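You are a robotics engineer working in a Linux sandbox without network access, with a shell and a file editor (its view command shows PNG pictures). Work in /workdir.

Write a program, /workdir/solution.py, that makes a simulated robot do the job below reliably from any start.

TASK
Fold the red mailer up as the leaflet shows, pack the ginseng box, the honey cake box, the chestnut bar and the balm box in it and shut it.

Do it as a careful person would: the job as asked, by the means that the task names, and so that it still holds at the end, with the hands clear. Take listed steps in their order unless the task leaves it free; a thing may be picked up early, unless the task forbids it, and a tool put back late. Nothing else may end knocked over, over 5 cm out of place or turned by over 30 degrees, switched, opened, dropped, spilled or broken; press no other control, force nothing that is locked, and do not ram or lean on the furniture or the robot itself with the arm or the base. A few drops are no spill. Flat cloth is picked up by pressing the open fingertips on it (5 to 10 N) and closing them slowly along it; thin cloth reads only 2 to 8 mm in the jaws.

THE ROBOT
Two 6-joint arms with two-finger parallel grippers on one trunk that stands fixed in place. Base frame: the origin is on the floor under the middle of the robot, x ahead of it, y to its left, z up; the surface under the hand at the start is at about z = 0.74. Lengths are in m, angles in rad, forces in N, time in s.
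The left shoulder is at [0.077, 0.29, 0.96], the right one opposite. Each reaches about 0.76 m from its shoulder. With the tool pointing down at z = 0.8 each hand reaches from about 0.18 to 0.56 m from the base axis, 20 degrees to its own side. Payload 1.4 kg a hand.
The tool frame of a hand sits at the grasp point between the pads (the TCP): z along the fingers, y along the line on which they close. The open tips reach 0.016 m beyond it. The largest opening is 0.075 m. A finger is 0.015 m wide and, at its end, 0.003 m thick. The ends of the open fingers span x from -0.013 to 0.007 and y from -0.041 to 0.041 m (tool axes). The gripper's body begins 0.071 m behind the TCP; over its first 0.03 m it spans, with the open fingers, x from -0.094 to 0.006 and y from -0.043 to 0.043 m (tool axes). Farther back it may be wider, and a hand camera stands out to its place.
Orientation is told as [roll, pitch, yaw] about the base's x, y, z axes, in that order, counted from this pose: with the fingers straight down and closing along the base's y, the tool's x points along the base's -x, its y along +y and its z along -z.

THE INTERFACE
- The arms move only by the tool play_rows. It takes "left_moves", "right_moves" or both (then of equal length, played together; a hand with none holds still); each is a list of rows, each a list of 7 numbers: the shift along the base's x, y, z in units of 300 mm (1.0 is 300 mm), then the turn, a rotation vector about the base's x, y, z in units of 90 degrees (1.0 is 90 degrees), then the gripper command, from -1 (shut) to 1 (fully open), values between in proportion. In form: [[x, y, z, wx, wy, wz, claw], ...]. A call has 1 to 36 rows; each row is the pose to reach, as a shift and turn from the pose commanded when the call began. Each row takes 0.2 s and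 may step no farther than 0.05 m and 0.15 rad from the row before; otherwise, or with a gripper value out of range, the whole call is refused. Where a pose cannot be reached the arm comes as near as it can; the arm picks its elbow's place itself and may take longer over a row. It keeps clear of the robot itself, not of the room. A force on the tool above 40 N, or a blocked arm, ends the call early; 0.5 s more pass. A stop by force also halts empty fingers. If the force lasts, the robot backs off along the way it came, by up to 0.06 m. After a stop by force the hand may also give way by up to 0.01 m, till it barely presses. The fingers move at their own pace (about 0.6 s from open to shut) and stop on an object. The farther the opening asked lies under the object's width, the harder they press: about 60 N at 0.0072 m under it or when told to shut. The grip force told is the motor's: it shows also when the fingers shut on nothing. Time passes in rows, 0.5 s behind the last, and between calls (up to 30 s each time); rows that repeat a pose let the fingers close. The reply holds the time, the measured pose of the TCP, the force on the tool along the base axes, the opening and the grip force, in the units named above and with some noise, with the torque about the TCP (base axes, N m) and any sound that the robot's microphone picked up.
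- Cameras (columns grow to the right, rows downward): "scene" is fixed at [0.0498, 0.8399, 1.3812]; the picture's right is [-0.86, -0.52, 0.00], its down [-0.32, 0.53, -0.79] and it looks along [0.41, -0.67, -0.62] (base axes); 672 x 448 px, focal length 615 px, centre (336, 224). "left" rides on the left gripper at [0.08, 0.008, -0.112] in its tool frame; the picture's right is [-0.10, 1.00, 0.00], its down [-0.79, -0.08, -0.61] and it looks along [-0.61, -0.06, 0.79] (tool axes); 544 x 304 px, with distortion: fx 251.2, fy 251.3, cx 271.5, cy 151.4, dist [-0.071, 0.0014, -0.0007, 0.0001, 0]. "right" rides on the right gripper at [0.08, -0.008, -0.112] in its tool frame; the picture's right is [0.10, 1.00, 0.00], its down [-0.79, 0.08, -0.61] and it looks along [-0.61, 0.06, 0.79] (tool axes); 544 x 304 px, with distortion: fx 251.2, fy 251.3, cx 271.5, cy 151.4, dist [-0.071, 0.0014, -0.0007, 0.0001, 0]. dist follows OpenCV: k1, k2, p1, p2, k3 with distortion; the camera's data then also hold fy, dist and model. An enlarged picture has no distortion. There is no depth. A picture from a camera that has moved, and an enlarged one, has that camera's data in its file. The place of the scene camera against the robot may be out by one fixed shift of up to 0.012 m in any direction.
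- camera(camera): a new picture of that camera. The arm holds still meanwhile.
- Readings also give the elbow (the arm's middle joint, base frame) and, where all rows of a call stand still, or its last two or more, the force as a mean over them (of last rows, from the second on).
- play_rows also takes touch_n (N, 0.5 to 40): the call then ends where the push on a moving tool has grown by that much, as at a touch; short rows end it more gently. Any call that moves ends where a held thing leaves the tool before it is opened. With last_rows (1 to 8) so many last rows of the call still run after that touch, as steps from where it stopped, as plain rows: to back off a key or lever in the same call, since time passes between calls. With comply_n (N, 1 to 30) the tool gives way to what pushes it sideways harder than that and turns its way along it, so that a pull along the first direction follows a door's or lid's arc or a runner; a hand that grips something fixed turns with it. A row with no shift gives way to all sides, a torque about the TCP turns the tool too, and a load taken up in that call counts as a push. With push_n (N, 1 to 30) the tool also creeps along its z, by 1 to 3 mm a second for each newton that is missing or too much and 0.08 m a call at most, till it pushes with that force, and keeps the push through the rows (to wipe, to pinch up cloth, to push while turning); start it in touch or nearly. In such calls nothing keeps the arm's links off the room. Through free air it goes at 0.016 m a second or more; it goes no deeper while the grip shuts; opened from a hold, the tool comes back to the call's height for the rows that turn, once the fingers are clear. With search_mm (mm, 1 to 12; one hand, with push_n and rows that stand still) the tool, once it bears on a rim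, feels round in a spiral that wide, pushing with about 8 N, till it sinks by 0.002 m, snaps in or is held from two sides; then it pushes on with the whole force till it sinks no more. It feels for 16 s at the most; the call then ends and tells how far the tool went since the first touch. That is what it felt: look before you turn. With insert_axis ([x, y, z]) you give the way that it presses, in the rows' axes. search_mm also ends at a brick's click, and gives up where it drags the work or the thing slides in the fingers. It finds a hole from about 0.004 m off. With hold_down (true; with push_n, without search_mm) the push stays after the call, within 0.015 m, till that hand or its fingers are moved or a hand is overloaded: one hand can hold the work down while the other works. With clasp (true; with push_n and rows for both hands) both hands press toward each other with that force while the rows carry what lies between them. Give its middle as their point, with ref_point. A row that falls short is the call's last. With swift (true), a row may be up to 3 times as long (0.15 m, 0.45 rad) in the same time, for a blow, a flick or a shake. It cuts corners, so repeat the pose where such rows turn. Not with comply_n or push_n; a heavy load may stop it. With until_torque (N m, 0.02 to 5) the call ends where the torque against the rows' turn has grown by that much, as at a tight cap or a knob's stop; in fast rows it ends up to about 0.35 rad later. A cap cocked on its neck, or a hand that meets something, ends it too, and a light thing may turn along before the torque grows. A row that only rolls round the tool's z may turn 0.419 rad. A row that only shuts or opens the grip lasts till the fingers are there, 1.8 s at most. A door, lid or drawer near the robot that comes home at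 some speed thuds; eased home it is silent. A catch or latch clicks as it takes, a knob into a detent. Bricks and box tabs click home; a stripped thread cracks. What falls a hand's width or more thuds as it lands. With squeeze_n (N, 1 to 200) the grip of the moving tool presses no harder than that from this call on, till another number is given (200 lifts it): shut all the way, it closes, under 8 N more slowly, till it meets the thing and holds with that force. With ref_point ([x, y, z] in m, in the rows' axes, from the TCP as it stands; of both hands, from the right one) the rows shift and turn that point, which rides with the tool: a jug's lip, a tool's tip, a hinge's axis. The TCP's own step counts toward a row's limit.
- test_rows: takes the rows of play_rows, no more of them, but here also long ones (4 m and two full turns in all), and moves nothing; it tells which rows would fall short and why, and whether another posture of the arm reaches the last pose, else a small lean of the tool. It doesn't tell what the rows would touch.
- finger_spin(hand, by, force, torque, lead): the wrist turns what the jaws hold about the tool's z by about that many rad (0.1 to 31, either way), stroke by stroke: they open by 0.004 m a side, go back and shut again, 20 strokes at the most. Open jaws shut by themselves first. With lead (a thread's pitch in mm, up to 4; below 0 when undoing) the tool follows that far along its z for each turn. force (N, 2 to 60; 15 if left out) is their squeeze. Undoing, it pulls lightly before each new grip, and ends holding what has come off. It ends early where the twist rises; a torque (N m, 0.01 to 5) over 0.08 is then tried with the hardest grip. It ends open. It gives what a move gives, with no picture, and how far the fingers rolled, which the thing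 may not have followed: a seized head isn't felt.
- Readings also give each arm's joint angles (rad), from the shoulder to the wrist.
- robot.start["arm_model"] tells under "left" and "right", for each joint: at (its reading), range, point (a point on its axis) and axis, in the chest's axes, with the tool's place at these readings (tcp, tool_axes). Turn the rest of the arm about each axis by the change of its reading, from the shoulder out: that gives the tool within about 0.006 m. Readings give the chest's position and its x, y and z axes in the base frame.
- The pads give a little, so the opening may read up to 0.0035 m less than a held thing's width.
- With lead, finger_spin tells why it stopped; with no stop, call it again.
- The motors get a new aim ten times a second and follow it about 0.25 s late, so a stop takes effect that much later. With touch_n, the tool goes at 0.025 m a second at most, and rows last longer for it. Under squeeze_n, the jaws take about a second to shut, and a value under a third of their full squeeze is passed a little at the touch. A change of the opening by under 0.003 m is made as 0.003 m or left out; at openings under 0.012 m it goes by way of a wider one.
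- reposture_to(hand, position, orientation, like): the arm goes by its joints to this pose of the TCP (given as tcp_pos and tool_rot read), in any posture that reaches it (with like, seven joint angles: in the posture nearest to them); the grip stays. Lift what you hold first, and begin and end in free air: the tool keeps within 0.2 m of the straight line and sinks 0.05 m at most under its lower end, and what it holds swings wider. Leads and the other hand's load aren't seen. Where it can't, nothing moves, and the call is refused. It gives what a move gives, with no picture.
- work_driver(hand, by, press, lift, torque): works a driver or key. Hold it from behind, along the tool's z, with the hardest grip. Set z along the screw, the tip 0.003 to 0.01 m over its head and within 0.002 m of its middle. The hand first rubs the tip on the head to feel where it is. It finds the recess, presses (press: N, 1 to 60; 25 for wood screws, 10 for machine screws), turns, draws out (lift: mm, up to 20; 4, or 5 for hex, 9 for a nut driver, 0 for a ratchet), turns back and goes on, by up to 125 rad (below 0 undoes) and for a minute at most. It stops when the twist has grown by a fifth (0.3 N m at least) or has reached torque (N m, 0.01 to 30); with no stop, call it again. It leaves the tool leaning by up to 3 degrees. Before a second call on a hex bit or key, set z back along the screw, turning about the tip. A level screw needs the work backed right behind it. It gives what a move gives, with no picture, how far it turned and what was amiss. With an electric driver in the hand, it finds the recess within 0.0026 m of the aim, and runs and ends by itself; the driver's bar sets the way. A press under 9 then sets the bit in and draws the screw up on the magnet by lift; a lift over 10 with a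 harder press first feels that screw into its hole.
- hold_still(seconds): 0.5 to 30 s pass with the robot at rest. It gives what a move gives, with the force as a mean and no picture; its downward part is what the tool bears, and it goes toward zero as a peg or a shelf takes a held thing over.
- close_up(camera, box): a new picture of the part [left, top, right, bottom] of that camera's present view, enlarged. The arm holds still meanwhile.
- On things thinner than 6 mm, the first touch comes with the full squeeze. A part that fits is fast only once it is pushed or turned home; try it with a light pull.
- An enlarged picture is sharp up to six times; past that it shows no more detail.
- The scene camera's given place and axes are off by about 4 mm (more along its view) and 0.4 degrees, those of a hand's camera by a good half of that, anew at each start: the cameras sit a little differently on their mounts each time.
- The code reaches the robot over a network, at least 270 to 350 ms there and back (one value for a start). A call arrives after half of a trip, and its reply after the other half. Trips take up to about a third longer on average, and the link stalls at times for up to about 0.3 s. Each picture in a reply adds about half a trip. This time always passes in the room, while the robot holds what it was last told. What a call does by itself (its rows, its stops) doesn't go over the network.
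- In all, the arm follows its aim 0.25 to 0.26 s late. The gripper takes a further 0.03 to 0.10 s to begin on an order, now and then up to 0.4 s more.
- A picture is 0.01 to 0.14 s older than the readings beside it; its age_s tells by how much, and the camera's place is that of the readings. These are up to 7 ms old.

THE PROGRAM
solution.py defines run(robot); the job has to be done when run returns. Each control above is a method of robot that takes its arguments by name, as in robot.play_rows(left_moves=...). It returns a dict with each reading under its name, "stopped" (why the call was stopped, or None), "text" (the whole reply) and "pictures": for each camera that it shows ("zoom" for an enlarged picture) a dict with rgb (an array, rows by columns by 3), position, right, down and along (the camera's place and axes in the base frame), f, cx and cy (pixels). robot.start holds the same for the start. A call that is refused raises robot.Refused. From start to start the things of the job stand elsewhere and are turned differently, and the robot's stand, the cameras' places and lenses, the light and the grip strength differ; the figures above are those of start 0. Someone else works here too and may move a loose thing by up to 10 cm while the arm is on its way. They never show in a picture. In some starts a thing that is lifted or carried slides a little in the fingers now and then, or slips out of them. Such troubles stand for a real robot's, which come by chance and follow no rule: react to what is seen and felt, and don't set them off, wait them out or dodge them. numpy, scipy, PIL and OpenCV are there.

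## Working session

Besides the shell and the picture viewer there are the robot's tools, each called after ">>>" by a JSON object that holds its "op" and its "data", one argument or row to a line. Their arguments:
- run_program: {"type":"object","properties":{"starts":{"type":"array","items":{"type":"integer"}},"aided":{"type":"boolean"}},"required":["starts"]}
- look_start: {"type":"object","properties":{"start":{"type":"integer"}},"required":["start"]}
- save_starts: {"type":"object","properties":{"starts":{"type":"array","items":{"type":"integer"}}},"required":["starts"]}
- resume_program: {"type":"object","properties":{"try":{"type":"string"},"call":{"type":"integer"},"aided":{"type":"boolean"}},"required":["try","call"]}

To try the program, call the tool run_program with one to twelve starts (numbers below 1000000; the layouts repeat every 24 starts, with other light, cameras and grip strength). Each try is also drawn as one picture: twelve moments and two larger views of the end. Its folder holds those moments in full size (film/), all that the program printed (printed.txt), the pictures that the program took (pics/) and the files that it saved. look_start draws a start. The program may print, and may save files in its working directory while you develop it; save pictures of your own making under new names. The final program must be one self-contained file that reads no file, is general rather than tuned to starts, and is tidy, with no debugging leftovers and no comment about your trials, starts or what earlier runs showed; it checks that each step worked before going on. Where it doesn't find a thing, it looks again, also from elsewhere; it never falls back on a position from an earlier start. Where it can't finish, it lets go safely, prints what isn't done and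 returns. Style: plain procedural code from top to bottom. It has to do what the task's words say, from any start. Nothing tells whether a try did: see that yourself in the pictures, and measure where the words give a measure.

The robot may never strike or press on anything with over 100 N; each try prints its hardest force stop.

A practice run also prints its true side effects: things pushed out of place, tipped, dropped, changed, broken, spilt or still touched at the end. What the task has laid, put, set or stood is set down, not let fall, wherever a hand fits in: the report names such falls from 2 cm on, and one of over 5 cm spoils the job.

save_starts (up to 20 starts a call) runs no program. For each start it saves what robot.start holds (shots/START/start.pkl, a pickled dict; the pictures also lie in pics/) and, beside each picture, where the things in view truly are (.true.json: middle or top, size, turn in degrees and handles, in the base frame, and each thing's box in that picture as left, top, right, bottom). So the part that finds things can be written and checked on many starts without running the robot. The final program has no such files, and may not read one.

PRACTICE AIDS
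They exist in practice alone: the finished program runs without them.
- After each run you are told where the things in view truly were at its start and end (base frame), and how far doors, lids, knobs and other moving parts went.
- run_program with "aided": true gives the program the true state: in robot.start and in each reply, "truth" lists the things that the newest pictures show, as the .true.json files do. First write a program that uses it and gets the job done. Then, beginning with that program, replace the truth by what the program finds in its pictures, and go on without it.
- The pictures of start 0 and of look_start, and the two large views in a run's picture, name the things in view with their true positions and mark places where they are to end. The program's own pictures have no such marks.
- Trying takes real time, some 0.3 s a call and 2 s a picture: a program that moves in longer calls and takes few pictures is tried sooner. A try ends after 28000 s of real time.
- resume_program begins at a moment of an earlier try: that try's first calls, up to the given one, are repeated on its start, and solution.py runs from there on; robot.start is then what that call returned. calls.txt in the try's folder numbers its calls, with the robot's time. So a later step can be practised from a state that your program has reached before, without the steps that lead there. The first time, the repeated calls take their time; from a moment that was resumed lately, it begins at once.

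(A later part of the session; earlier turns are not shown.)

>>> {"op": "run_program", "data": {
  "starts": [18,23,13,9],
  "aided": true
}}

```text
start 18: the program ran to its end; ended at 27 s after 15 calls; force stops 0; side effects: new year box is still touched; picture: runs/014_start18/film.png
truly, at the start (base frame, m): red mailer middle [0.317, -0.143, 0.741], turned -85.0 degrees; ginseng box middle [0.324, 0.3, 0.749], turned 167.0 degrees; red mailer inside top [0.321, -0.142, 0.743], turned -85.0 degrees; honey cake box middle [0.441, 0.139, 0.749], turned 179.0 degrees; chestnut bar middle [0.555, -0.375, 0.748], turned -54.0 degrees; balm box middle [0.381, -0.444, 0.749], turned 13.0 degrees; red mailer right outer wall middle [0.329, -0.282, 0.741], turned to 0.0 degrees (shut 90.0, open 0.0); red mailer right front ear middle [0.232, -0.285, 0.741], turned to -0.0 degrees (shut 90.0, open 0.0); red mailer right wall top middle [0.331, -0.317, 0.741], turned to 0.0 degrees (shut 90.0, open 0.0); red mailer right inner wall middle [0.334, -0.351, 0.741], turned to 0.0 degrees (shut 90.0, open 0.0); red mailer right back ear middle [0.425, -0.269, 0.741], turned to 0.0 degrees (shut 90.0, open 0.0); red mailer front wall middle [0.22, -0.151, 0.741], turned to 0.0 degrees (shut 90.0, open 0.0); red mailer back wall middle [0.415, -0.135, 0.741], turned to -0.0 degrees (shut 90.0, open 0.0); red mailer right lid wing middle [0.522, -0.247, 0.741], turned to 0.0 degrees (shut 90.0, open 0.0); red mailer left front ear middle [0.209, -0.016, 0.741], turned to -0.0 degrees (shut 90.0, open 0.0); red mailer lid middle [0.511, -0.127, 0.741], turned to -0.0 degrees (shut 90.0, open 0.0)
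truly, at the end (base frame, m): red mailer middle [0.317, -0.142, 0.741], turned -85.0 degrees; ginseng box middle [0.324, 0.3, 0.749], turned 167.0 degrees; red mailer inside top [0.321, -0.142, 0.743], turned -85.0 degrees; honey cake box middle [0.441, 0.139, 0.749], turned 179.0 degrees; chestnut bar middle [0.555, -0.375, 0.748], turned -54.0 degrees; balm box middle [0.381, -0.444, 0.749], turned 13.0 degrees; red mailer right outer wall middle [0.328, -0.282, 0.741], turned to 0.0 degrees (shut 90.0, open 0.0); red mailer right wall top middle [0.331, -0.317, 0.742], turned to -0.0 degrees (shut 90.0, open 0.0); red mailer left inner wall middle [0.299, 0.066, 0.748], turned to -0.8 degrees (shut 90.0, open 0.0); red mailer left wall top middle [0.302, 0.032, 0.746], turned to -1.3 degrees (shut 90.0, open 0.0); red mailer right back ear middle [0.424, -0.269, 0.742], turned to 0.0 degrees (shut 90.0, open 0.0); red mailer right front ear middle [0.231, -0.285, 0.742], turned to 0.0 degrees (shut 90.0, open 0.0); red mailer right inner wall middle [0.334, -0.351, 0.742], turned to -0.0 degrees (shut 90.0, open 0.0); red mailer left outer wall middle [0.305, -0.003, 0.744], turned to 4.3 degrees (shut 90.0, open 0.0); red mailer back wall middle [0.415, -0.134, 0.741], turned to 0.0 degrees (shut 90.0, open 0.0); red mailer front wall middle [0.219, -0.151, 0.742], turned to 0.0 degrees (shut 90.0, open 0.0)
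truly, parts that move: red mailer right outer wall turns from 90 (shut) to 0 (open) degrees: 0 at the start, 0 to 0 on the way, 0 at the end; red mailer right front ear turns from 90 (shut) to 0 (open) degrees: -0 at the start, -0 to -0 on the way, 0 at the end; red mailer right wall top turns from 90 (shut) to 0 (open) degrees: 0 at the start, 0 to 0 on the way, -0 at the end; red mailer right inner wall turns from 90 (shut) to 0 (open) degrees: 0 at the start, 0 to 0 on the way, -0 at the end; red mailer right back ear turns from 90 (shut) to 0 (open) degrees: 0 at the start, 0 to 0 on the way, 0 at the end; red mailer front wall turns from 90 (shut) to 0 (open) degrees: 0 at the start, 0 to 0 on the way, 0 at the end; red mailer back wall turns from 90 (shut) to 0 (open) degrees: -0 at the start, -0 to -0 on the way, 0 at the end; red mailer right lid wing turns from 90 (shut) to 0 (open) degrees: 0 at the start, 0 to 0 on the way, 0 at the end

start 23: the program ran to its end; ended at 59 s after 30 calls; force stops 0; side effects: new year box front is still touched; picture: runs/014_start23/film.png
truly, at the start (base frame, m): red mailer middle [0.379, -0.133, 0.741], turned -90.0 degrees; ginseng box middle [0.355, 0.356, 0.749], turned 90.0 degrees; red mailer inside top [0.383, -0.133, 0.743], turned -90.0 degrees; honey cake box middle [0.354, 0.199, 0.749], turned -59.0 degrees; chestnut bar middle [0.264, -0.462, 0.748], turned 177.0 degrees; balm box middle [0.574, -0.396, 0.749], turned -15.0 degrees; red mailer left front ear middle [0.283, 0.002, 0.741], turned to -0.0 degrees (shut 90.0, open 0.0); red mailer right wall top middle [0.379, -0.307, 0.741], turned to 0.0 degrees (shut 90.0, open 0.0); red mailer right inner wall middle [0.379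, -0.342, 0.741], turned to 0.0 degrees (shut 90.0, open 0.0); red mailer right outer wall middle [0.379, -0.273, 0.741], turned to 0.0 degrees (shut 90.0, open 0.0); red mailer left outer wall middle [0.379, 0.007, 0.741], turned to 0.0 degrees (shut 90.0, open 0.0); red mailer left wall top middle [0.38, 0.042, 0.741], turned to 0.0 degrees (shut 90.0, open 0.0); red mailer right front ear middle [0.283, -0.267, 0.741], turned to -0.0 degrees (shut 90.0, open 0.0); red mailer left inner wall middle [0.38, 0.077, 0.741], turned to 0.0 degrees (shut 90.0, open 0.0); red mailer right back ear middle [0.476, -0.267, 0.741], turned to 0.0 degrees (shut 90.0, open 0.0); red mailer front wall middle [0.282, -0.132, 0.741], turned to 0.0 degrees (shut 90.0, open 0.0)
truly, at the end (base frame, m): red mailer middle [0.379, -0.132, 0.742], turned -90.0 degrees; ginseng box middle [0.355, 0.356, 0.749], turned 90.0 degrees; red mailer inside top [0.383, -0.132, 0.743], turned -90.0 degrees; honey cake box middle [0.354, 0.199, 0.749], turned -59.0 degrees; balm box middle [0.574, -0.396, 0.749], turned -15.0 degrees; red mailer front wall middle [0.281, -0.132, 0.741], turned to 0.1 degrees (shut 90.0, open 0.0); red mailer left front ear middle [0.282, -0.034, 0.771], turned to 103.4 degrees (shut 90.0, open 0.0); red mailer right front ear middle [0.282, -0.267, 0.742], turned to 0.0 degrees (shut 90.0, open 0.0); red mailer left outer wall middle [0.379, 0.008, 0.742], turned to 0.0 degrees (shut 90.0, open 0.0); red mailer left wall top middle [0.379, 0.043, 0.742], turned to -0.0 degrees (shut 90.0, open 0.0); red mailer left inner wall middle [0.379, 0.077, 0.742], turned to -0.0 degrees (shut 90.0, open 0.0); red mailer right outer wall middle [0.379, -0.272, 0.742],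 turned to 0.0 degrees (shut 90.0, open 0.0); red mailer right wall top middle [0.379, -0.307, 0.742], turned to -0.0 degrees (shut 90.0, open 0.0); red mailer back wall middle [0.477, -0.132, 0.742], turned to -0.1 degrees (shut 90.0, open 0.0); red mailer left back ear middle [0.476, 0.003, 0.742], turned to -0.0 degrees (shut 90.0, open 0.0); red mailer right inner wall middle [0.379, -0.341, 0.742], turned to -0.0 degrees (shut 90.0, open 0.0)
truly, parts that move: red mailer left front ear turns from 90 (shut) to 0 (open) degrees: -0 at the start, -0 to 172 on the way, 103.4 at the end; red mailer right wall top turns from 90 (shut) to 0 (open) degrees: 0 at the start, 0 to 0 on the way, -0 at the end; red mailer right inner wall turns from 90 (shut) to 0 (open) degrees: 0 at the start, 0 to 0 on the way, -0 at the end; red mailer right outer wall turns from 90 (shut) to 0 (open) degrees: 0 at the start, 0 to 0 on the way, 0 at the end; red mailer left outer wall turns from 90 (shut) to 0 (open) degrees: 0 at the start, 0 to 0 on the way, 0 at the end; red mailer left wall top turns from 90 (shut) to 0 (open) degrees: 0 at the start, 0 to 0 on the way, -0 at the end; red mailer right front ear turns from 90 (shut) to 0 (open) degrees: -0 at the start, -0 to -0 on the way, 0 at the end; red mailer left inner wall turns from 90 (shut) to 0 (open) degrees: 0 at the start, 0 to 0 on the way, -0 at the end

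start 13: the program ran to its end; ended at 26 s after 14 calls; force stops 0; side effects: new year box is still touched; picture: runs/014_start13/film.png
truly, at the start (base frame, m): red mailer middle [0.409, -0.024, 0.741], turned -96.0 degrees; ginseng box middle [0.357, 0.38, 0.749], turned 17.0 degrees; red mailer inside top [0.412, -0.024, 0.743], turned -96.0 degrees; honey cake box middle [0.482, 0.359, 0.749], turned -44.0 degrees; chestnut bar middle [0.397, -0.418, 0.748], turned -82.0 degrees; balm box middle [0.484, -0.366, 0.749], turned -136.0 degrees; red mailer left front ear middle [0.326, 0.12, 0.741], turned to -0.0 degrees (shut 90.0, open 0.0); red mailer left outer wall middle [0.423, 0.115, 0.741], turned to 0.0 degrees (shut 90.0, open 0.0); red mailer front wall middle [0.311, -0.014, 0.741], turned to 0.0 degrees (shut 90.0, open 0.0); red mailer left wall top middle [0.426, 0.15, 0.741], turned to 0.0 degrees (shut 90.0, open 0.0); red mailer right front ear middle [0.299, -0.148, 0.741], turned to -0.0 degrees (shut 90.0, open 0.0); red mailer left inner wall middle [0.43, 0.184, 0.741], turned to 0.0 degrees (shut 90.0, open 0.0); red mailer right outer wall middle [0.394, -0.163, 0.741], turned to 0.0 degrees (shut 90.0, open 0.0); red mailer right wall top middle [0.391, -0.198, 0.741], turned to 0.0 degrees (shut 90.0, open 0.0); red mailer right inner wall middle [0.387, -0.232, 0.741], turned to 0.0 degrees (shut 90.0, open 0.0); red mailer left back ear middle [0.518, 0.1, 0.741], turned to 0.0 degrees (shut 90.0, open 0.0)
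truly, at the end (base frame, m): red mailer middle [0.409, -0.023, 0.741], turned -96.0 degrees; ginseng box middle [0.357, 0.38, 0.749], turned 17.0 degrees; red mailer inside top [0.413, -0.024, 0.743], turned -96.0 degrees; honey cake box middle [0.482, 0.359, 0.749], turned -44.0 degrees; chestnut bar middle [0.397, -0.418, 0.748], turned -82.0 degrees; balm box middle [0.484, -0.366, 0.749], turned -136.0 degrees; red mailer front wall middle [0.311, -0.013, 0.741], turned to 0.0 degrees (shut 90.0, open 0.0); red mailer right outer wall middle [0.394, -0.162, 0.741], turned to 0.0 degrees (shut 90.0, open 0.0); red mailer back wall middle [0.506, -0.033, 0.741], turned to 0.0 degrees (shut 90.0, open 0.0); red mailer right wall top middle [0.391, -0.197, 0.742], turned to -0.0 degrees (shut 90.0, open 0.0); red mailer right front ear middle [0.298, -0.147, 0.742], turned to 0.0 degrees (shut 90.0, open 0.0); red mailer left front ear middle [0.326, 0.121, 0.742], turned to 0.0 degrees (shut 90.0, open 0.0); red mailer right back ear middle [0.491, -0.167, 0.741], turned to 0.0 degrees (shut 90.0, open 0.0); red mailer right inner wall middle [0.387, -0.231, 0.742], turned to -0.0 degrees (shut 90.0, open 0.0); red mailer left outer wall middle [0.423, 0.116, 0.742], turned to 0.0 degrees (shut 90.0, open 0.0); red mailer lid middle [0.602, -0.043, 0.742], turned to -0.0 degrees (shut 90.0, open 0.0)
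truly, parts that move: red mailer left front ear turns from 90 (shut) to 0 (open) degrees: -0 at the start, -0 to -0 on the way, 0 at the end; red mailer left outer wall turns from 90 (shut) to 0 (open) degrees: 0 at the start, 0 to 0 on the way, 0 at the end; red mailer front wall turns from 90 (shut) to 0 (open) degrees: 0 at the start, 0 to 0 on the way, 0 at the end; red mailer left wall top turns from 90 (shut) to 0 (open) degrees: 0 at the start, 0 to 0 on the way, -0 at the end; red mailer right front ear turns from 90 (shut) to 0 (open) degrees: -0 at the start, -0 to -0 on the way, 0 at the end; red mailer left inner wall turns from 90 (shut) to 0 (open) degrees: 0 at the start, 0 to 0 on the way, -0 at the end; red mailer right outer wall turns from 90 (shut) to 0 (open) degrees: 0 at the start, 0 to 0 on the way, 0 at the end; red mailer right wall top turns from 90 (shut) to 0 (open) degrees: 0 at the start, 0 to 0 on the way, -0 at the end

start 9: the program ran to its end; ended at 25 s after 14 calls; force stops 0; side effects: new year box is still touched; picture: runs/014_start9/film.png
truly, at the start (base frame, m): red mailer middle [0.415, -0.005, 0.741], turned -101.0 degrees; ginseng box middle [0.297, 0.29, 0.749], turned 129.0 degrees; red mailer inside top [0.419, -0.006, 0.743], turned -101.0 degrees; honey cake box middle [0.5, 0.316, 0.749], turned 163.0 degrees; chestnut bar middle [0.397, -0.38, 0.748], turned -159.0 degrees; balm box middle [0.519, -0.28, 0.749], turned -86.0 degrees; red mailer left front ear middle [0.345, 0.145, 0.741], turned to -0.0 degrees (shut 90.0, open 0.0); red mailer left wall top middle [0.448, 0.166, 0.741], turned to 0.0 degrees (shut 90.0, open 0.0); red mailer left outer wall middle [0.441, 0.132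, 0.741], turned to 0.0 degrees (shut 90.0, open 0.0); red mailer left inner wall middle [0.454, 0.2, 0.741], turned to 0.0 degrees (shut 90.0, open 0.0); red mailer right front ear middle [0.295, -0.12, 0.741], turned to -0.0 degrees (shut 90.0, open 0.0); red mailer right wall top middle [0.382, -0.177, 0.741], turned to 0.0 degrees (shut 90.0, open 0.0); red mailer right outer wall middle [0.389, -0.143, 0.741], turned to 0.0 degrees (shut 90.0, open 0.0); red mailer right inner wall middle [0.376, -0.211, 0.741], turned to 0.0 degrees (shut 90.0, open 0.0); red mailer front wall middle [0.319, 0.013, 0.741], turned to 0.0 degrees (shut 90.0, open 0.0); red mailer left back ear middle [0.535, 0.109, 0.741], turned to 0.0 degrees (shut 90.0, open 0.0)
truly, at the end (base frame, m): red mailer middle [0.43, 0.0, 0.741], turned -107.0 degrees; ginseng box middle [0.297, 0.29, 0.749], turned 129.0 degrees; red mailer inside top [0.434, -0.001, 0.743], turned -107.0 degrees; honey cake box middle [0.5, 0.316, 0.749], turned 163.0 degrees; chestnut bar middle [0.397, -0.38, 0.748], turned -159.0 degrees; balm box middle [0.519, -0.28, 0.749], turned -86.0 degrees; red mailer right outer wall middle [0.388, -0.134, 0.742], turned to 0.1 degrees (shut 90.0, open 0.0); red mailer front wall middle [0.337, 0.029, 0.741], turned to 0.0 degrees (shut 90.0, open 0.0); red mailer back wall middle [0.524, -0.029, 0.741], turned to 0.0 degrees (shut 90.0, open 0.0); red mailer left front ear middle [0.378, 0.158, 0.742], turned to 0.2 degrees (shut 90.0, open 0.0); red mailer right wall top middle [0.378, -0.167, 0.742], turned to -0.0 degrees (shut 90.0, open 0.0); red mailer right front ear middle [0.297, -0.1, 0.742], turned to 0.0 degrees (shut 90.0, open 0.0); red mailer right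 back ear middle [0.482, -0.158, 0.742], turned to 0.0 degrees (shut 90.0, open 0.0); red mailer right inner wall middle [0.367, -0.2, 0.742], turned to -0.0 degrees (shut 90.0, open 0.0); red mailer left outer wall middle [0.472, 0.133, 0.742], turned to 0.1 degrees (shut 90.0, open 0.0); red mailer lid middle [0.616, -0.058, 0.742], turned to -0.0 degrees (shut 90.0, open 0.0)
truly, parts that move: red mailer left front ear turns from 90 (shut) to 0 (open) degrees: -0 at the start, -0 to 0.2 on the way, 0.2 at the end; red mailer left wall top turns from 90 (shut) to 0 (open) degrees: 0 at the start, 0 to 0 on the way, -0 at the end; red mailer left outer wall turns from 90 (shut) to 0 (open) degrees: 0 at the start, 0 to 0.2 on the way, 0.1 at the end; red mailer left inner wall turns from 90 (shut) to 0 (open) degrees: 0 at the start, 0 to 0 on the way, -0 at the end; red mailer right front ear turns from 90 (shut) to 0 (open) degrees: -0 at the start, -0 to -0 on the way, 0 at the end; red mailer right wall top turns from 90 (shut) to 0 (open) degrees: 0 at the start, 0 to 0 on the way, -0 at the end; red mailer right outer wall turns from 90 (shut) to 0 (open) degrees: 0 at the start, 0 to 0.1 on the way, 0.1 at the end; red mailer right inner wall turns from 90 (shut) to 0 (open) degrees: 0 at the start, 0 to 0 on the way, -0 at the end
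```

```bash
cd /workdir; for d in $(ls -d runs/* | tail -4); do echo $d; grep -v 'STOPPED stopped' $d/log.txt | cut -c1-160; done
```

```text
runs/014_start13
--- 12 0 9
edge [-43.8 -99.7   5.1] lag [-0.6 -1.6 -1.1] F [ 0.4 -0.1  0. ]  | M [ 0. -1.  1.] -96.0 tilt 0
[ 0.6 20.2]
arc(5,) [-45.4 -96.9  15.5] lag [-0.5 -0.5 -0.9] F [ 0.1 -0.1  0.2]  | M [ 0. -1.  1.] -96.0 tilt 0
[ 0.1 23.3]
off [ -45.6 -149.7   37.1] lag [-0.6  0.3  2.1] F [ 1.7  0.4 -0.4]  | M [-1. -1.  1.] -96.0 tilt 0
--- 6 0 11
edge [-42.4 -88.9   6.2] lag [1.  0.6 0.2] F [ 0.1 -0.1  0. ]  | M [-0.  1.  1.] -96.0 tilt 0
[ 0.8 16.2]
arc(5,) [-44.4 -88.8  15.4] lag [ 0.3 -0.  -2.3] F [0.9 0.4 0.4]  | M [-0.  1.  1.] -96.0 tilt 0
[ 0.4 21.2]
off [ -44.7 -148.    33.4] lag [ 0.3  2.  -1.6] F [ 0.7 -0.1 -0.1]  | M [-0.  1.  1.] -96.0 tilt 0
runs/014_start18
edge [-233.1   -3.3    3.9] lag [-9.5 -4.2 -2.1] F [-3.  -1.1  0. ]  | M [0. 0. 1.] -85.0 tilt 0
[14.4 -0.2]
arc(5,) [-222.9   -2.    22.4] lag [-1.6 -1.   0.7] F [1.6 0.5 0. ] liw=1 lwt=1 | M [0. 0. 1.] -85.0 tilt 0
[19.5 -0.3]
edge [-232.3    1.5    3.1] lag [-16.    0.2  -4.9] F [-6.6  0.7  2.2]  | M [0. 0. 1.] -85.0 tilt 0
[14.2  0.6]
arc(5,) [-231.8    1.5   17.6] lag [-17.8   2.   -6.3] F [-4.9  1.4 -0.4] liw=3 low=3 lwt=3 | M [0. 0. 1.] -85.0 tilt 0
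[16.5  0.8]
arc(10,) [-229.5    1.4   30.6] lag [-16.8   1.6  -5.9] F [-5.2  0.1  1.2] liw=6 low=6 lwt=7 | M [0. 0. 1.] -85.0 tilt 0
[19.5  0.8]
arc(15, 20) [-220.4    1.4   54.3] lag [-13.    1.2  -6.6] F [-3.8  0.5  1.8] liw=14 low=10 lwt=14 | M [0. 0. 1.] -85.0 tilt 0
[25.2  0.3]
arc(30, 45) [-198.8    2.9   99.6] lag [-0.6  2.7 -0.8] F [ 0.1 -0.9  0.1] liw=-1 low=4 lwt=-1 | M [-1.  0.  1.] -85.0 tilt 0
[35.4  0.3]
runs/014_start23
edge [-167.   -90.     1.7] lag [-18.7  -2.9  -3.9] F [-8.6  0.7  7.2]  | M [-1.  0.  2.] -90.0 tilt 0
[12.5  0.2]
arc(5,) [-166.6  -89.7    6.1] lag [-20.4  -0.7  -8.9] F [-4.7  1.6  0.7] lfe=3 | M [-1.  0.  2.] -90.0 tilt 0
[14.4  0.2]
arc(10,) [-166.   -89.5   12. ] lag [-20.4  -0.7  -9.1] F [-5.6  2.4  0.1] lfe=8 | M [-1.  0.  2.] -90.0 tilt 0
[17.   0.6]
arc(15, 20) [-163.6  -89.5   21.8] lag [-20.5  -1.  -11.3] F [-7.   3.   1.1] lfe=18 | M [-1.  0.  2.] -90.0 tilt 0
[21.9  0.5]
arc(30, 45) [-145.   -88.7   47.3] lag [ 0.1 -0.8 -1. ] F [0.6 1.4 0.6] lfe=2 | M [-1.  0.  2.] -90.0 tilt 0
[35.7 -0.1]
edge [-166.3  -89.5    2.1] lag [-25.3  -2.8  -5.4] F [-9.8  3.4 10.1] lfe=2 | M [-1.  0.  2.] -90.0 tilt 0
[12.3  0.4]
arc(5,) [-166.4  -89.1    6.4] lag [-27.3  -0.7 -10.7] F [-7.4  1.7  0.4] lfe=5 | M [-1.  0.  2.] -90.0 tilt 0
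[14.3  0.6]
arc(10,) [-165.4  -89.    12.1] lag [-26.8  -0.8 -11.4] F [-7.1  2.1 -0.2] lfe=10 | M [-1.  0.  2.] -90.0 tilt 0
[16.9  0.7]
arc(15, 20) [-162.2  -89.8   24.1] lag [-25.8  -2.  -11.8] F [-9.2  1.5  2.8] lfe=23 | M [-1.  0.  2.] -90.0 tilt 0
[21.9  0.7]
arc(30, 45) [-148.   -88.9   45.7] lag [-4.1 -1.1 -3.2] F [-0.3  0.9 -0.8] lfe=48 | M [-1.  0.  2.] -90.0 tilt 0
[34.5 -0. ]
90 [-106.8  -89.6   48.6] lag [-1.8 -1.6 -1.4] F [-1.9  0.9 -0.7] lfe=91 | M [-1.  0.  2.] -90.0 tilt 0
arc150 [-64.5 -89.9  25.7] lag [-1.1 -1.9 -0.3] F [-1.4 -0.4  1.1] lfe=154 | M [-1.  0.  2.] -90.0 tilt 0
back [-140.8  -87.3   37.1] lag [-0.5  0.7 -0.2] F [-0.  -0.3  0.8] lfe=79 | M [-1.  0.  2.] -90.0 tilt 0
arc170 [-59.2 -89.2  12. ] lag [-1.5 -1.2  1.7] F [-2.4 -0.6  3.9] lfe=172 | M [-1.  0.  2.] -90.0 tilt 0
back [-140.6  -87.7   38.5] lag [-0.3  0.3  1.2] F [ 0.4 -0.8  0.8] lfe=90 | M [-1.  0.  2.] -90.0 tilt 0
arc195 [-60.8 -92.4   5.2] lag [-2.1 -4.4 15.6] F [-12.2   2.3  30. ] lfe=172 | M [-1.  0.  2.] -90.0 tilt 0
back [-141.3  -87.7   37.8] lag [-0.9  0.3  0.4] F [-0.1  0.9 -0.3] lfe=97 | M [-1.  0.  2.] -90.0 tilt 0
arc195 [-60.5 -92.8   5.5] lag [-1.9 -4.8 16. ] F [-12.2   3.3  30.2] lfe=172 | M [-1.  0.  2.] -90.0 tilt 0
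held [-60.5 -92.9   5.5] lag [-1.9 -4.9 16. ] F [-12.3   2.9  32.6] lfe=172 | M [-1.  0.  2.] -90.0 tilt 0
back [-140.5  -87.9   38.2] lag [-0.2  0.1  0.9] F [-0.1 -0.5  0.1] lfe=103 | M [-1.  0.  2.] -90.0 tilt 0
runs/014_start9
--- 15 0.015 9
edge [ -51.2 -125.6    4.3] lag [ -8.1 -26.6  -7.8] F [ 2.1 -9.5  7.3]  | M [-1.  2.  1.] -102.0 tilt 0
[-0.2 16.7]
arc(5,) [-45.2 -97.4  20.2] lag [-0.3 -0.9 -1.4] F [ 0.5  1.6 -0.5]  | M [-4.  6.  1.] -104.0 tilt 0
[ 0.4 26. ]
off [ -44.6 -150.2   36.7] lag [ 0.4 -0.2  1.7] F [-0.7  0.2 -1. ]  | M [-4.  6.  1.] -104.0 tilt 0
--- 25 0.015 11
edge [ -53.8 -119.7    6.9] lag [-12.3 -23.8 -13.1] F [-1.3 -8.1  0.7]  | M [-3.  5.  1.] -107.0 tilt 0
[-0.8 28.1]
arc(5,) [-43.9 -93.9  29.2] lag [-1.1 -1.2 -1.6] F [-0.2 -1.3 -0.5]  | M [-4.  7.  1.] -107.0 tilt 0
[ 0.8 37.6]
off [ -46.7 -150.5   36. ] lag [-1.7 -0.5  1. ] F [-1.4 -0.9  0.2]  | M [-4.  7.  1.] -107.0 tilt 0
```

```bash
cd /workdir && ls && ls runs dev tmp && cat dev/base.py
```

```text
__pycache__
dev
mk.sh
pics
runs
shots
solution.py
start0
tmp
dev:
base.py
e1.py
e2.py
e3.py
e4.py
kin.py

runs:
003_start18
004_start14
005_start14
006_start14
007_start14
008_start14
009_start18
010_start18
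011_start18
012_start13
012_start14
012_start9
013_start13
013_start14
013_start9
014_start13
014_start18
014_start23
014_start9

tmp:
kv.py
log.txt
m1.png
m2.png
m3.png
mont.py
old.py
t.py
import time
import numpy as np
import cv2
from scipy.spatial.transform import Rotation as Rot
np.set_printoptions(precision=4,suppress=True,linewidth=200)
DOWN=np.diag([-1.,1.,-1.])
HANDS=('left','right')
def rv(v): return Rot.from_rotvec(v).as_matrix()
def lg(R): return Rot.from_matrix(R).as_rotvec()
def rpy(r): return Rot.from_euler('xyz',r).as_matrix()@DOWN
def rad(d): return np.radians(d)
class S: pass
def take(r):
    S.r=r
    for h in HANDS:
        if h+'_tcp_pos' in r:
            S.p[h]=np.array(r[h+'_tcp_pos']);S.R[h]=rpy(r[h+'_tool_rot']);S.f[h]=np.array(r[h+'_ft_force']);S.o[h]=r[h+'_opening']
    for t in r.get('truth',[]): S.truth[t['name']]=t
    return r
def init(robot):
    S.robot=robot;S.p={};S.R={};S.f={};S.o={};S.truth={}
    take(robot.start)
    S.cp={h:S.p[h].copy() for h in HANDS};S.cR={h:S.R[h].copy() for h in HANDS};S.co={h:S.o[h] for h in HANDS}
def play(paths,step=0.03,turn=0.12,hold=0,**kw):
    """paths: hand -> list of (p,R,opening) waypoints, same count"""
    hs=list(paths);n=len(paths[hs[0]])
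    cur={h:(S.cp[h],S.cR[h],S.co[h]) for h in hs};seq={h:[] for h in hs}
    for i in range(n):
        k=1;nxt={}
        for h in hs:
            nxt[h]=tuple(c if w is None else w for c,w in zip(cur[h],paths[h][i]))
            k=max(k,int(np.ceil(np.linalg.norm(nxt[h][0]-cur[h][0])/step)),int(np.ceil(np.linalg.norm(lg(nxt[h][1]@cur[h][1].T))/turn)))
        for h in hs:
            a,b=cur[h],nxt[h];w=lg(b[1]@a[1].T)
            for j in range(1,k+1):
                s=j/k;seq[h].append((a[0]+(np.array(b[0])-a[0])*s,rv(w*s)@a[1],a[2]+(b[2]-a[2])*s))
            cur[h]=(np.array(b[0],float),b[1],b[2])
    for h in hs: seq[h]+=[seq[h][-1]]*hold
    N=len(seq[hs[0]]);i=0
    while i<N:
        j=min(N,i+36)
        for h in hs:
            for m in range(i,j):
                if np.linalg.norm(lg(seq[h][m][1]@S.cR[h].T))>2.9: j=min(j,m);break
        args={h+'_moves':[[*map(float,(p-S.cp[h])/0.3),*map(float,lg(R@S.cR[h].T)/(np.pi/2)),float(np.clip(o/0.0375-1,-1,1))] for p,R,o in seq[h][i:j]] for h in hs}
        r=take(S.robot.play_rows(**args,**kw))
        for h in hs: S.cp[h],S.cR[h],S.co[h]=seq[h][j-1]
        short=[l for l in r['text'].split('\n') if 'out of reach' in l]
        if r['stopped'] or short:
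            print('STOPPED',(r['stopped'] or '')[:70],short)
            for h in hs: S.cp[h],S.cR[h]=S.p[h].copy(),S.R[h].copy()
            break
        i=j
    return r
def go(h,p=None,R=None,o=None,**kw): return play({h:[(None if p is None else np.array(p,float),R,o)]},**kw)
def show(tag,hs=HANDS):
    for h in hs: print(tag,h,'t',S.r.get('t'),'p',S.p[h],'err mm',np.round((S.p[h]-S.cp[h])*1e3,1),'rot',np.round(np.degrees(lg(S.R[h]@S.cR[h].T)),1),'f',S.f[h],'o',S.o[h])
import pickle,builtins
_LOG=open('log.txt','w')
def print(*a): builtins.print(*a,file=_LOG);_LOG.flush()
def proj(c,P):
    P=np.asarray(P,float);d=P-c['position'];x=d@c['right'];y=d@c['down'];z=d@c['along'];x=x/z;y=y/z
    if 'dist' in c:
        k1,k2,p1,p2,k3=c['dist'];r2=x*x+y*y;g=1+k1*r2+k2*r2*r2+k3*r2**3
        x,y=x*g+2*p1*x*y+p2*(r2+2*x*x),y*g+p1*(r2+2*y*y)+2*p2*x*y
    return np.stack([c['cx']+c['f']*x,c['cy']+c.get('fy',c['f'])*y],-1)
S.n=0
def keep(tag,pic):
    S.n+=1
    pickle.dump(dict(tag=tag,pic=pic,p=dict(S.p),R=dict(S.R),o=dict(S.o),truth=dict(S.truth),q={h:S.r.get(h+'_joint angles') for h in HANDS}),open(f'k{S.n:03d}_{tag}.pkl','wb'))
    return pic
def cam(name,tag=''):
    r=S.robot.camera(camera=name)
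    for t in r.get('truth',[]): S.truth[t['name']]=t
    return keep(tag+name,r['pictures'][name])
def zoom(P,w,tag='z'):
    c=S.robot.start['pictures']['scene'] if not hasattr(S,'scene') else S.scene
    u,v=proj(c,P);s=w*c['f']/np.linalg.norm(np.array(P)-c['position'])
    b=[max(0,u-s/2),max(0,v-s/3),min(672,u+s/2),min(448,v+s/3)]
    r=S.robot.close_up(camera='scene',box=[int(round(x)) for x in b])
    for t in r.get('truth',[]): S.truth[t['name']]=t
    return keep(tag,r['pictures']['zoom'])
def frame():
    m=S.truth['red mailer'];S.A=rv([0,0,rad(m['yaw'])]);S.O=np.array([*m['centre'][:2],0.740])
def M(u,v,z): return S.O+S.A@np.array([u,v,z])/1e3
def inM(P): return S.A.T@(np.asarray(P)-S.O)*1e3
def ori(z,x):
    """tool axes from z and approximate x given in the mailer frame"""
    z=np.array(z,float);z/=np.linalg.norm(z);x=np.array(x,float);x-=z*(x@z);x/=np.linalg.norm(x)
    return S.A@np.stack([x,np.cross(z,x),z],1)
def tipw(uvz,R,o=None,f=0):
    """waypoint that puts the tip (f=+-1: that finger's tip) at uvz"""
    return (M(*uvz)-0.016*R[:,2]-(f*(o/2+0.0015)*R[:,1] if f else 0),R,o)
def tip(h): return inM(S.p[h]+0.016*S.R[h][:,2])
def ctip(h): return inM(S.cp[h]+0.016*S.cR[h][:,2])
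def ang(*names):
    t={x['name']:x for x in S.r.get('truth',[])}
    m=S.truth['red mailer']
    return ' '.join(f"{''.join(w[0] for w in n.split()[2:])}={x['now']:.0f}" for n,x in sorted(t.items()) if 'now' in x and (abs(x['now'])>0.5))+f" | M {np.round(inM(m['centre']),0)} {m['yaw']} tilt {m['tilt']}"
def st(tag,*hs):
    print(tag,f"t={S.r.get('t')}",' '.join(f"{h[0]}:tip{np.round(tip(h),1)} cmd{np.round(ctip(h),1)} f{np.round(S.A.T@S.f[h],1)} o{S.o[h]*1e3:.1f}" for h in hs),ang())
def sync(h): S.cp[h],S.cR[h]=S.p[h].copy(),S.R[h].copy()
def hzoom(h,box=(172,60,372,190),tag='hz'):
    r=S.robot.close_up(camera=h,box=list(box))
    for t in r.get('truth',[]): S.truth[t['name']]=t
    return keep(tag,r['pictures']['zoom'])
def hold(h,n):
    r=play({h:[(None,None,None)]},hold=5,push_n=n,hold_down=True);sync(h);return r
def ftip(h,f=0): return inM(S.p[h]+0.016*S.R[h][:,2]+f*(S.o[h]/2+0.0015)*S.R[h][:,1])
def sf(tag,h,f=0): print(tag,np.round(ftip(h,f),1),'lag',np.round(tip(h)-ctip(h),1),'F',np.round(S.A.T@S.f[h],1),ang())
def now(n): return S.truth['red mailer '+n]['now']
def bias(w,F):
    """waypoint w pushed with force F (mailer frame): feed-forward of the wrist's give"""
    p,R,o=w;F=S.A@np.array(F,float);W=p-0.1663*R[:,2]-0.0439*R[:,0]
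    Q=rv(np.cross(p+0.016*R[:,2]-W,F)/11.)
    return (W+Q@(p-W)+F*0.0007,Q@R,o)
def tiltof(h): return np.round(np.degrees(np.arcsin((S.A.T@S.R[h][:,2])[:2])),1)
```

```bash
cd /workdir && cat dev/kin.py && cat dev/e4.py && cat mk.sh tmp/kv.py
```

```text
LIM=np.array([[-2.58,3.01],[-1.535,2.059],[0.035,3.054],[-1.535,1.535],[0.035,3.106],[-2.059,2.059]])
def ik(h,p,R):
    """joint angles, joint points, spare reach"""
    s=1. if h=='left' else -1.
    W=np.asarray(p)-0.1663*R[:,2]-0.0439*R[:,0]
    B=np.array([0.06,0.3*s,0.96]);d=W-B
    az=np.arctan2(d[1],d[0]);e=np.array([np.cos(az),np.sin(az),0]);n=np.array([-e[1],e[0],0])
    z=R[:,2];a5=np.arctan2(z@e,z[2])
    if a5<-np.pi/2+0.6: a5+=2*np.pi
    d5=np.sin(a5)*e+np.cos(a5)*np.array([0,0,1.])
    side=np.arcsin(np.clip(z@n,-1,1))
    P5=W-0.074*d5;r=(P5-B)@e-0.02;zz=P5[2]-B[2];L=np.hypot(r,zz)
    l1,l2=0.264,0.2522
    b=np.arccos(np.clip((L*L-l1*l1-l2*l2)/(2*l1*l2),-1,1))
    q2=np.arctan2(r,zz)-np.arctan2(l2*np.sin(b),l1+l2*np.cos(b))
    q4=b+0.2404;q5=a5-q2-q4
    a6=np.cross(d5,n);y0=np.cross(a6,z)
    roll=np.arctan2(-R[:,0]@y0,-R[:,0]@a6)
    q=np.array([-s*az,q2,q4,q5,np.pi/2+s*side,s*roll])
    E=B+e*(0.02+l1*np.sin(q2))+np.array([0,0,l1*np.cos(q2)])
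    return q,(B+0.02*e,E,P5,W),l1+l2-L
def margin(h,p,R):
    q,_,sp=ik(h,p,R)
    return min((q-LIM[:,0]).min(),(LIM[:,1]-q).min(),sp*10)
def lift(h,name,hinge,out,r,xdir,tilt,o,N,top=45,rise=0):
    """hinge: (u,v) on crease; out: unit direction to the free edge"""
    hinge=np.array(hinge,float);out=np.array(out,float)
    def Rr(t): return ori([*(-out*np.tan(rad(t))),-1],xdir)
    f=0 if not o else np.sign(Rr(0)[:,1]@S.A@np.array([*out,0]))
    def P(a,rr,z0,t=tilt): return tipw((*(hinge+out*rr*np.cos(rad(a))),z0+rr*np.sin(rad(a))),Rr(t),o,f)
    play({h:[P(0,r+14,25),P(0,r+9,9)]})
    play({h:[P(0,r+9,-10)]},touch_n=2,step=0.003)
    z0=ftip(h,f)[2]
    F=[*(-out*N),0]
    play({h:[bias(P(0,r+2,z0),F)]},step=0.008);sf('edge',h,f);print(tiltof(h))
    for aa in ((5,),(10,),(15,20),(30,top)):
        k=lambda a:min(1,max(0.2,(50-a)/30))
        play({h:[bias(P(a,r+2,z0,tilt+rise*a),np.array(F)*k(a)+[0,0,3*k(a)]) for a in aa]},step=0.005);sf(f'arc{aa}',h,f);print(tiltof(h))
        if now(name)<1.5: break
    return now(name)>15,z0,Rr
def run(robot):
    init(robot);frame()
    key=(int(S.truth['red mailer']['yaw']),round(S.truth['red mailer']['centre'][0],2))
    Rr=ori([-0.3,0,-1],[0,-1,0])
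    test={(-85,0.32):'side',(-90,0.38):'ear',(-96,0.41):'fw1',(-101,0.41):'fw2',(-101,0.42):'fw2'}[key]
    hp={'side':(80,0),'ear':(30,-85),'fw1':(50,-5),'fw2':(50,-5)}[test]
    play({'right':[tipw((*hp,12),Rr,0.0)],'left':[tipw((-140,-60,90),ori([0,0,-1],[0,-1,0]),0)]},step=0.045,turn=0.14)
    zoom(M(-100,-60,30),0.4)
    play({'right':[tipw((*hp,-10),Rr,0.0)]},touch_n=4)
    hold('right',25)
    if test[:2]=='fw':
        for tilt,o,N,rise in ((12,0,9,0.5),(6,0,11,1)) if test=='fw1' else ((15,0.015,9,0.5),(25,0.015,11,0.5)):
            frame();print('---',tilt,o,N)
            ok,z0,R=lift('left','front wall',(-45,-66.5),(0,-1),63,[-1,0,0],tilt,o,N,35,rise)
            play({'left':[tipw((-45,-150,35),R(10),o)]});sf('off','left')
            if ok: break
        return
    name,hinge,r={'side':('left outer wall',(-108.3,0),132),'ear':('left front ear',(-105,-88),60)}[test]
    for k in range(2):
        ok,z0,R=lift('left',name,hinge,(-1,0),r,[0,-1,0],12,0,5+2*k,45,0.5)
        if ok: break
    else: return
    def P(a,rr,t): return tipw((hinge[0]-rr*np.cos(rad(a)),hinge[1],z0+rr*np.sin(rad(a))),R(t),0)
    if test=='side': play({'right':[tipw((*hp,30),Rr,0),tipw((150,0,30),Rr,0),tipw((150,0,-3),Rr,0)]});hold('right',20)
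    play({'left':[P(40,r*0.7,50),P(45,48,50),P(90,48,50)]},step=0.012);sf('90','left')
    for top,w in ((150,0),(170,0),(195,0),(195,5)):
        play({'left':[P(a,48,50-(a-90)*0.3) for a in list(range(105,top,15))+[top]]},step=0.015);sf(f'arc{top}','left')
        if w: take(robot.hold_still(seconds=w));sf('held','left')
        if top==195 and not w: zoom(M(-100,-60,30),0.4)
        play({'left':[P(a,50,min(50,50-(a-90)*0.3)) for a in list(range(top-15,60,-15))+[45]]},step=0.02);sf(f'back','left')
    zoom(M(-100,-60,30),0.4)
#!/bin/bash
cd /workdir; cat "$@" > solution.py; python3 -m py_compile solution.py
import sys,pickle,glob,numpy as np
from PIL import Image, ImageDraw
def km(files,cols,out,scale=1.0):
    ks=[pickle.load(open(f,'rb')) for f in files]
    ims=[Image.fromarray(k['pic']['rgb']) for k in ks]
    w=int(max(i.width for i in ims)*scale);h=int(max(i.height for i in ims)*scale)
    rows=(len(ims)+cols-1)//cols
    M=Image.new('RGB',(w*cols,h*rows))
    for n,i in enumerate(ims):
        s=min(w/i.width,h/i.height)
        i=i.resize((int(i.width*s),int(i.height*s)),Image.LANCZOS)
        ImageDraw.Draw(i).text((3,3),files[n].split('/')[-1][:-4],fill=(0,255,0))
        M.paste(i,((n%cols)*w,(n//cols)*h))
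    M.save(out)
if __name__=='__main__':
    d=sorted(glob.glob('/workdir/runs/*'))[-1] if sys.argv[1]=='.' else glob.glob('/workdir/runs/'+sys.argv[1]+'*')[0]
    fs=[]
    for p in sys.argv[4:] or ['']: fs+=sorted(glob.glob(d+'/k*'+p+'*.pkl'))
    km(fs,int(sys.argv[2]),'/workdir/tmp/m1.png',float(sys.argv[3]))
```

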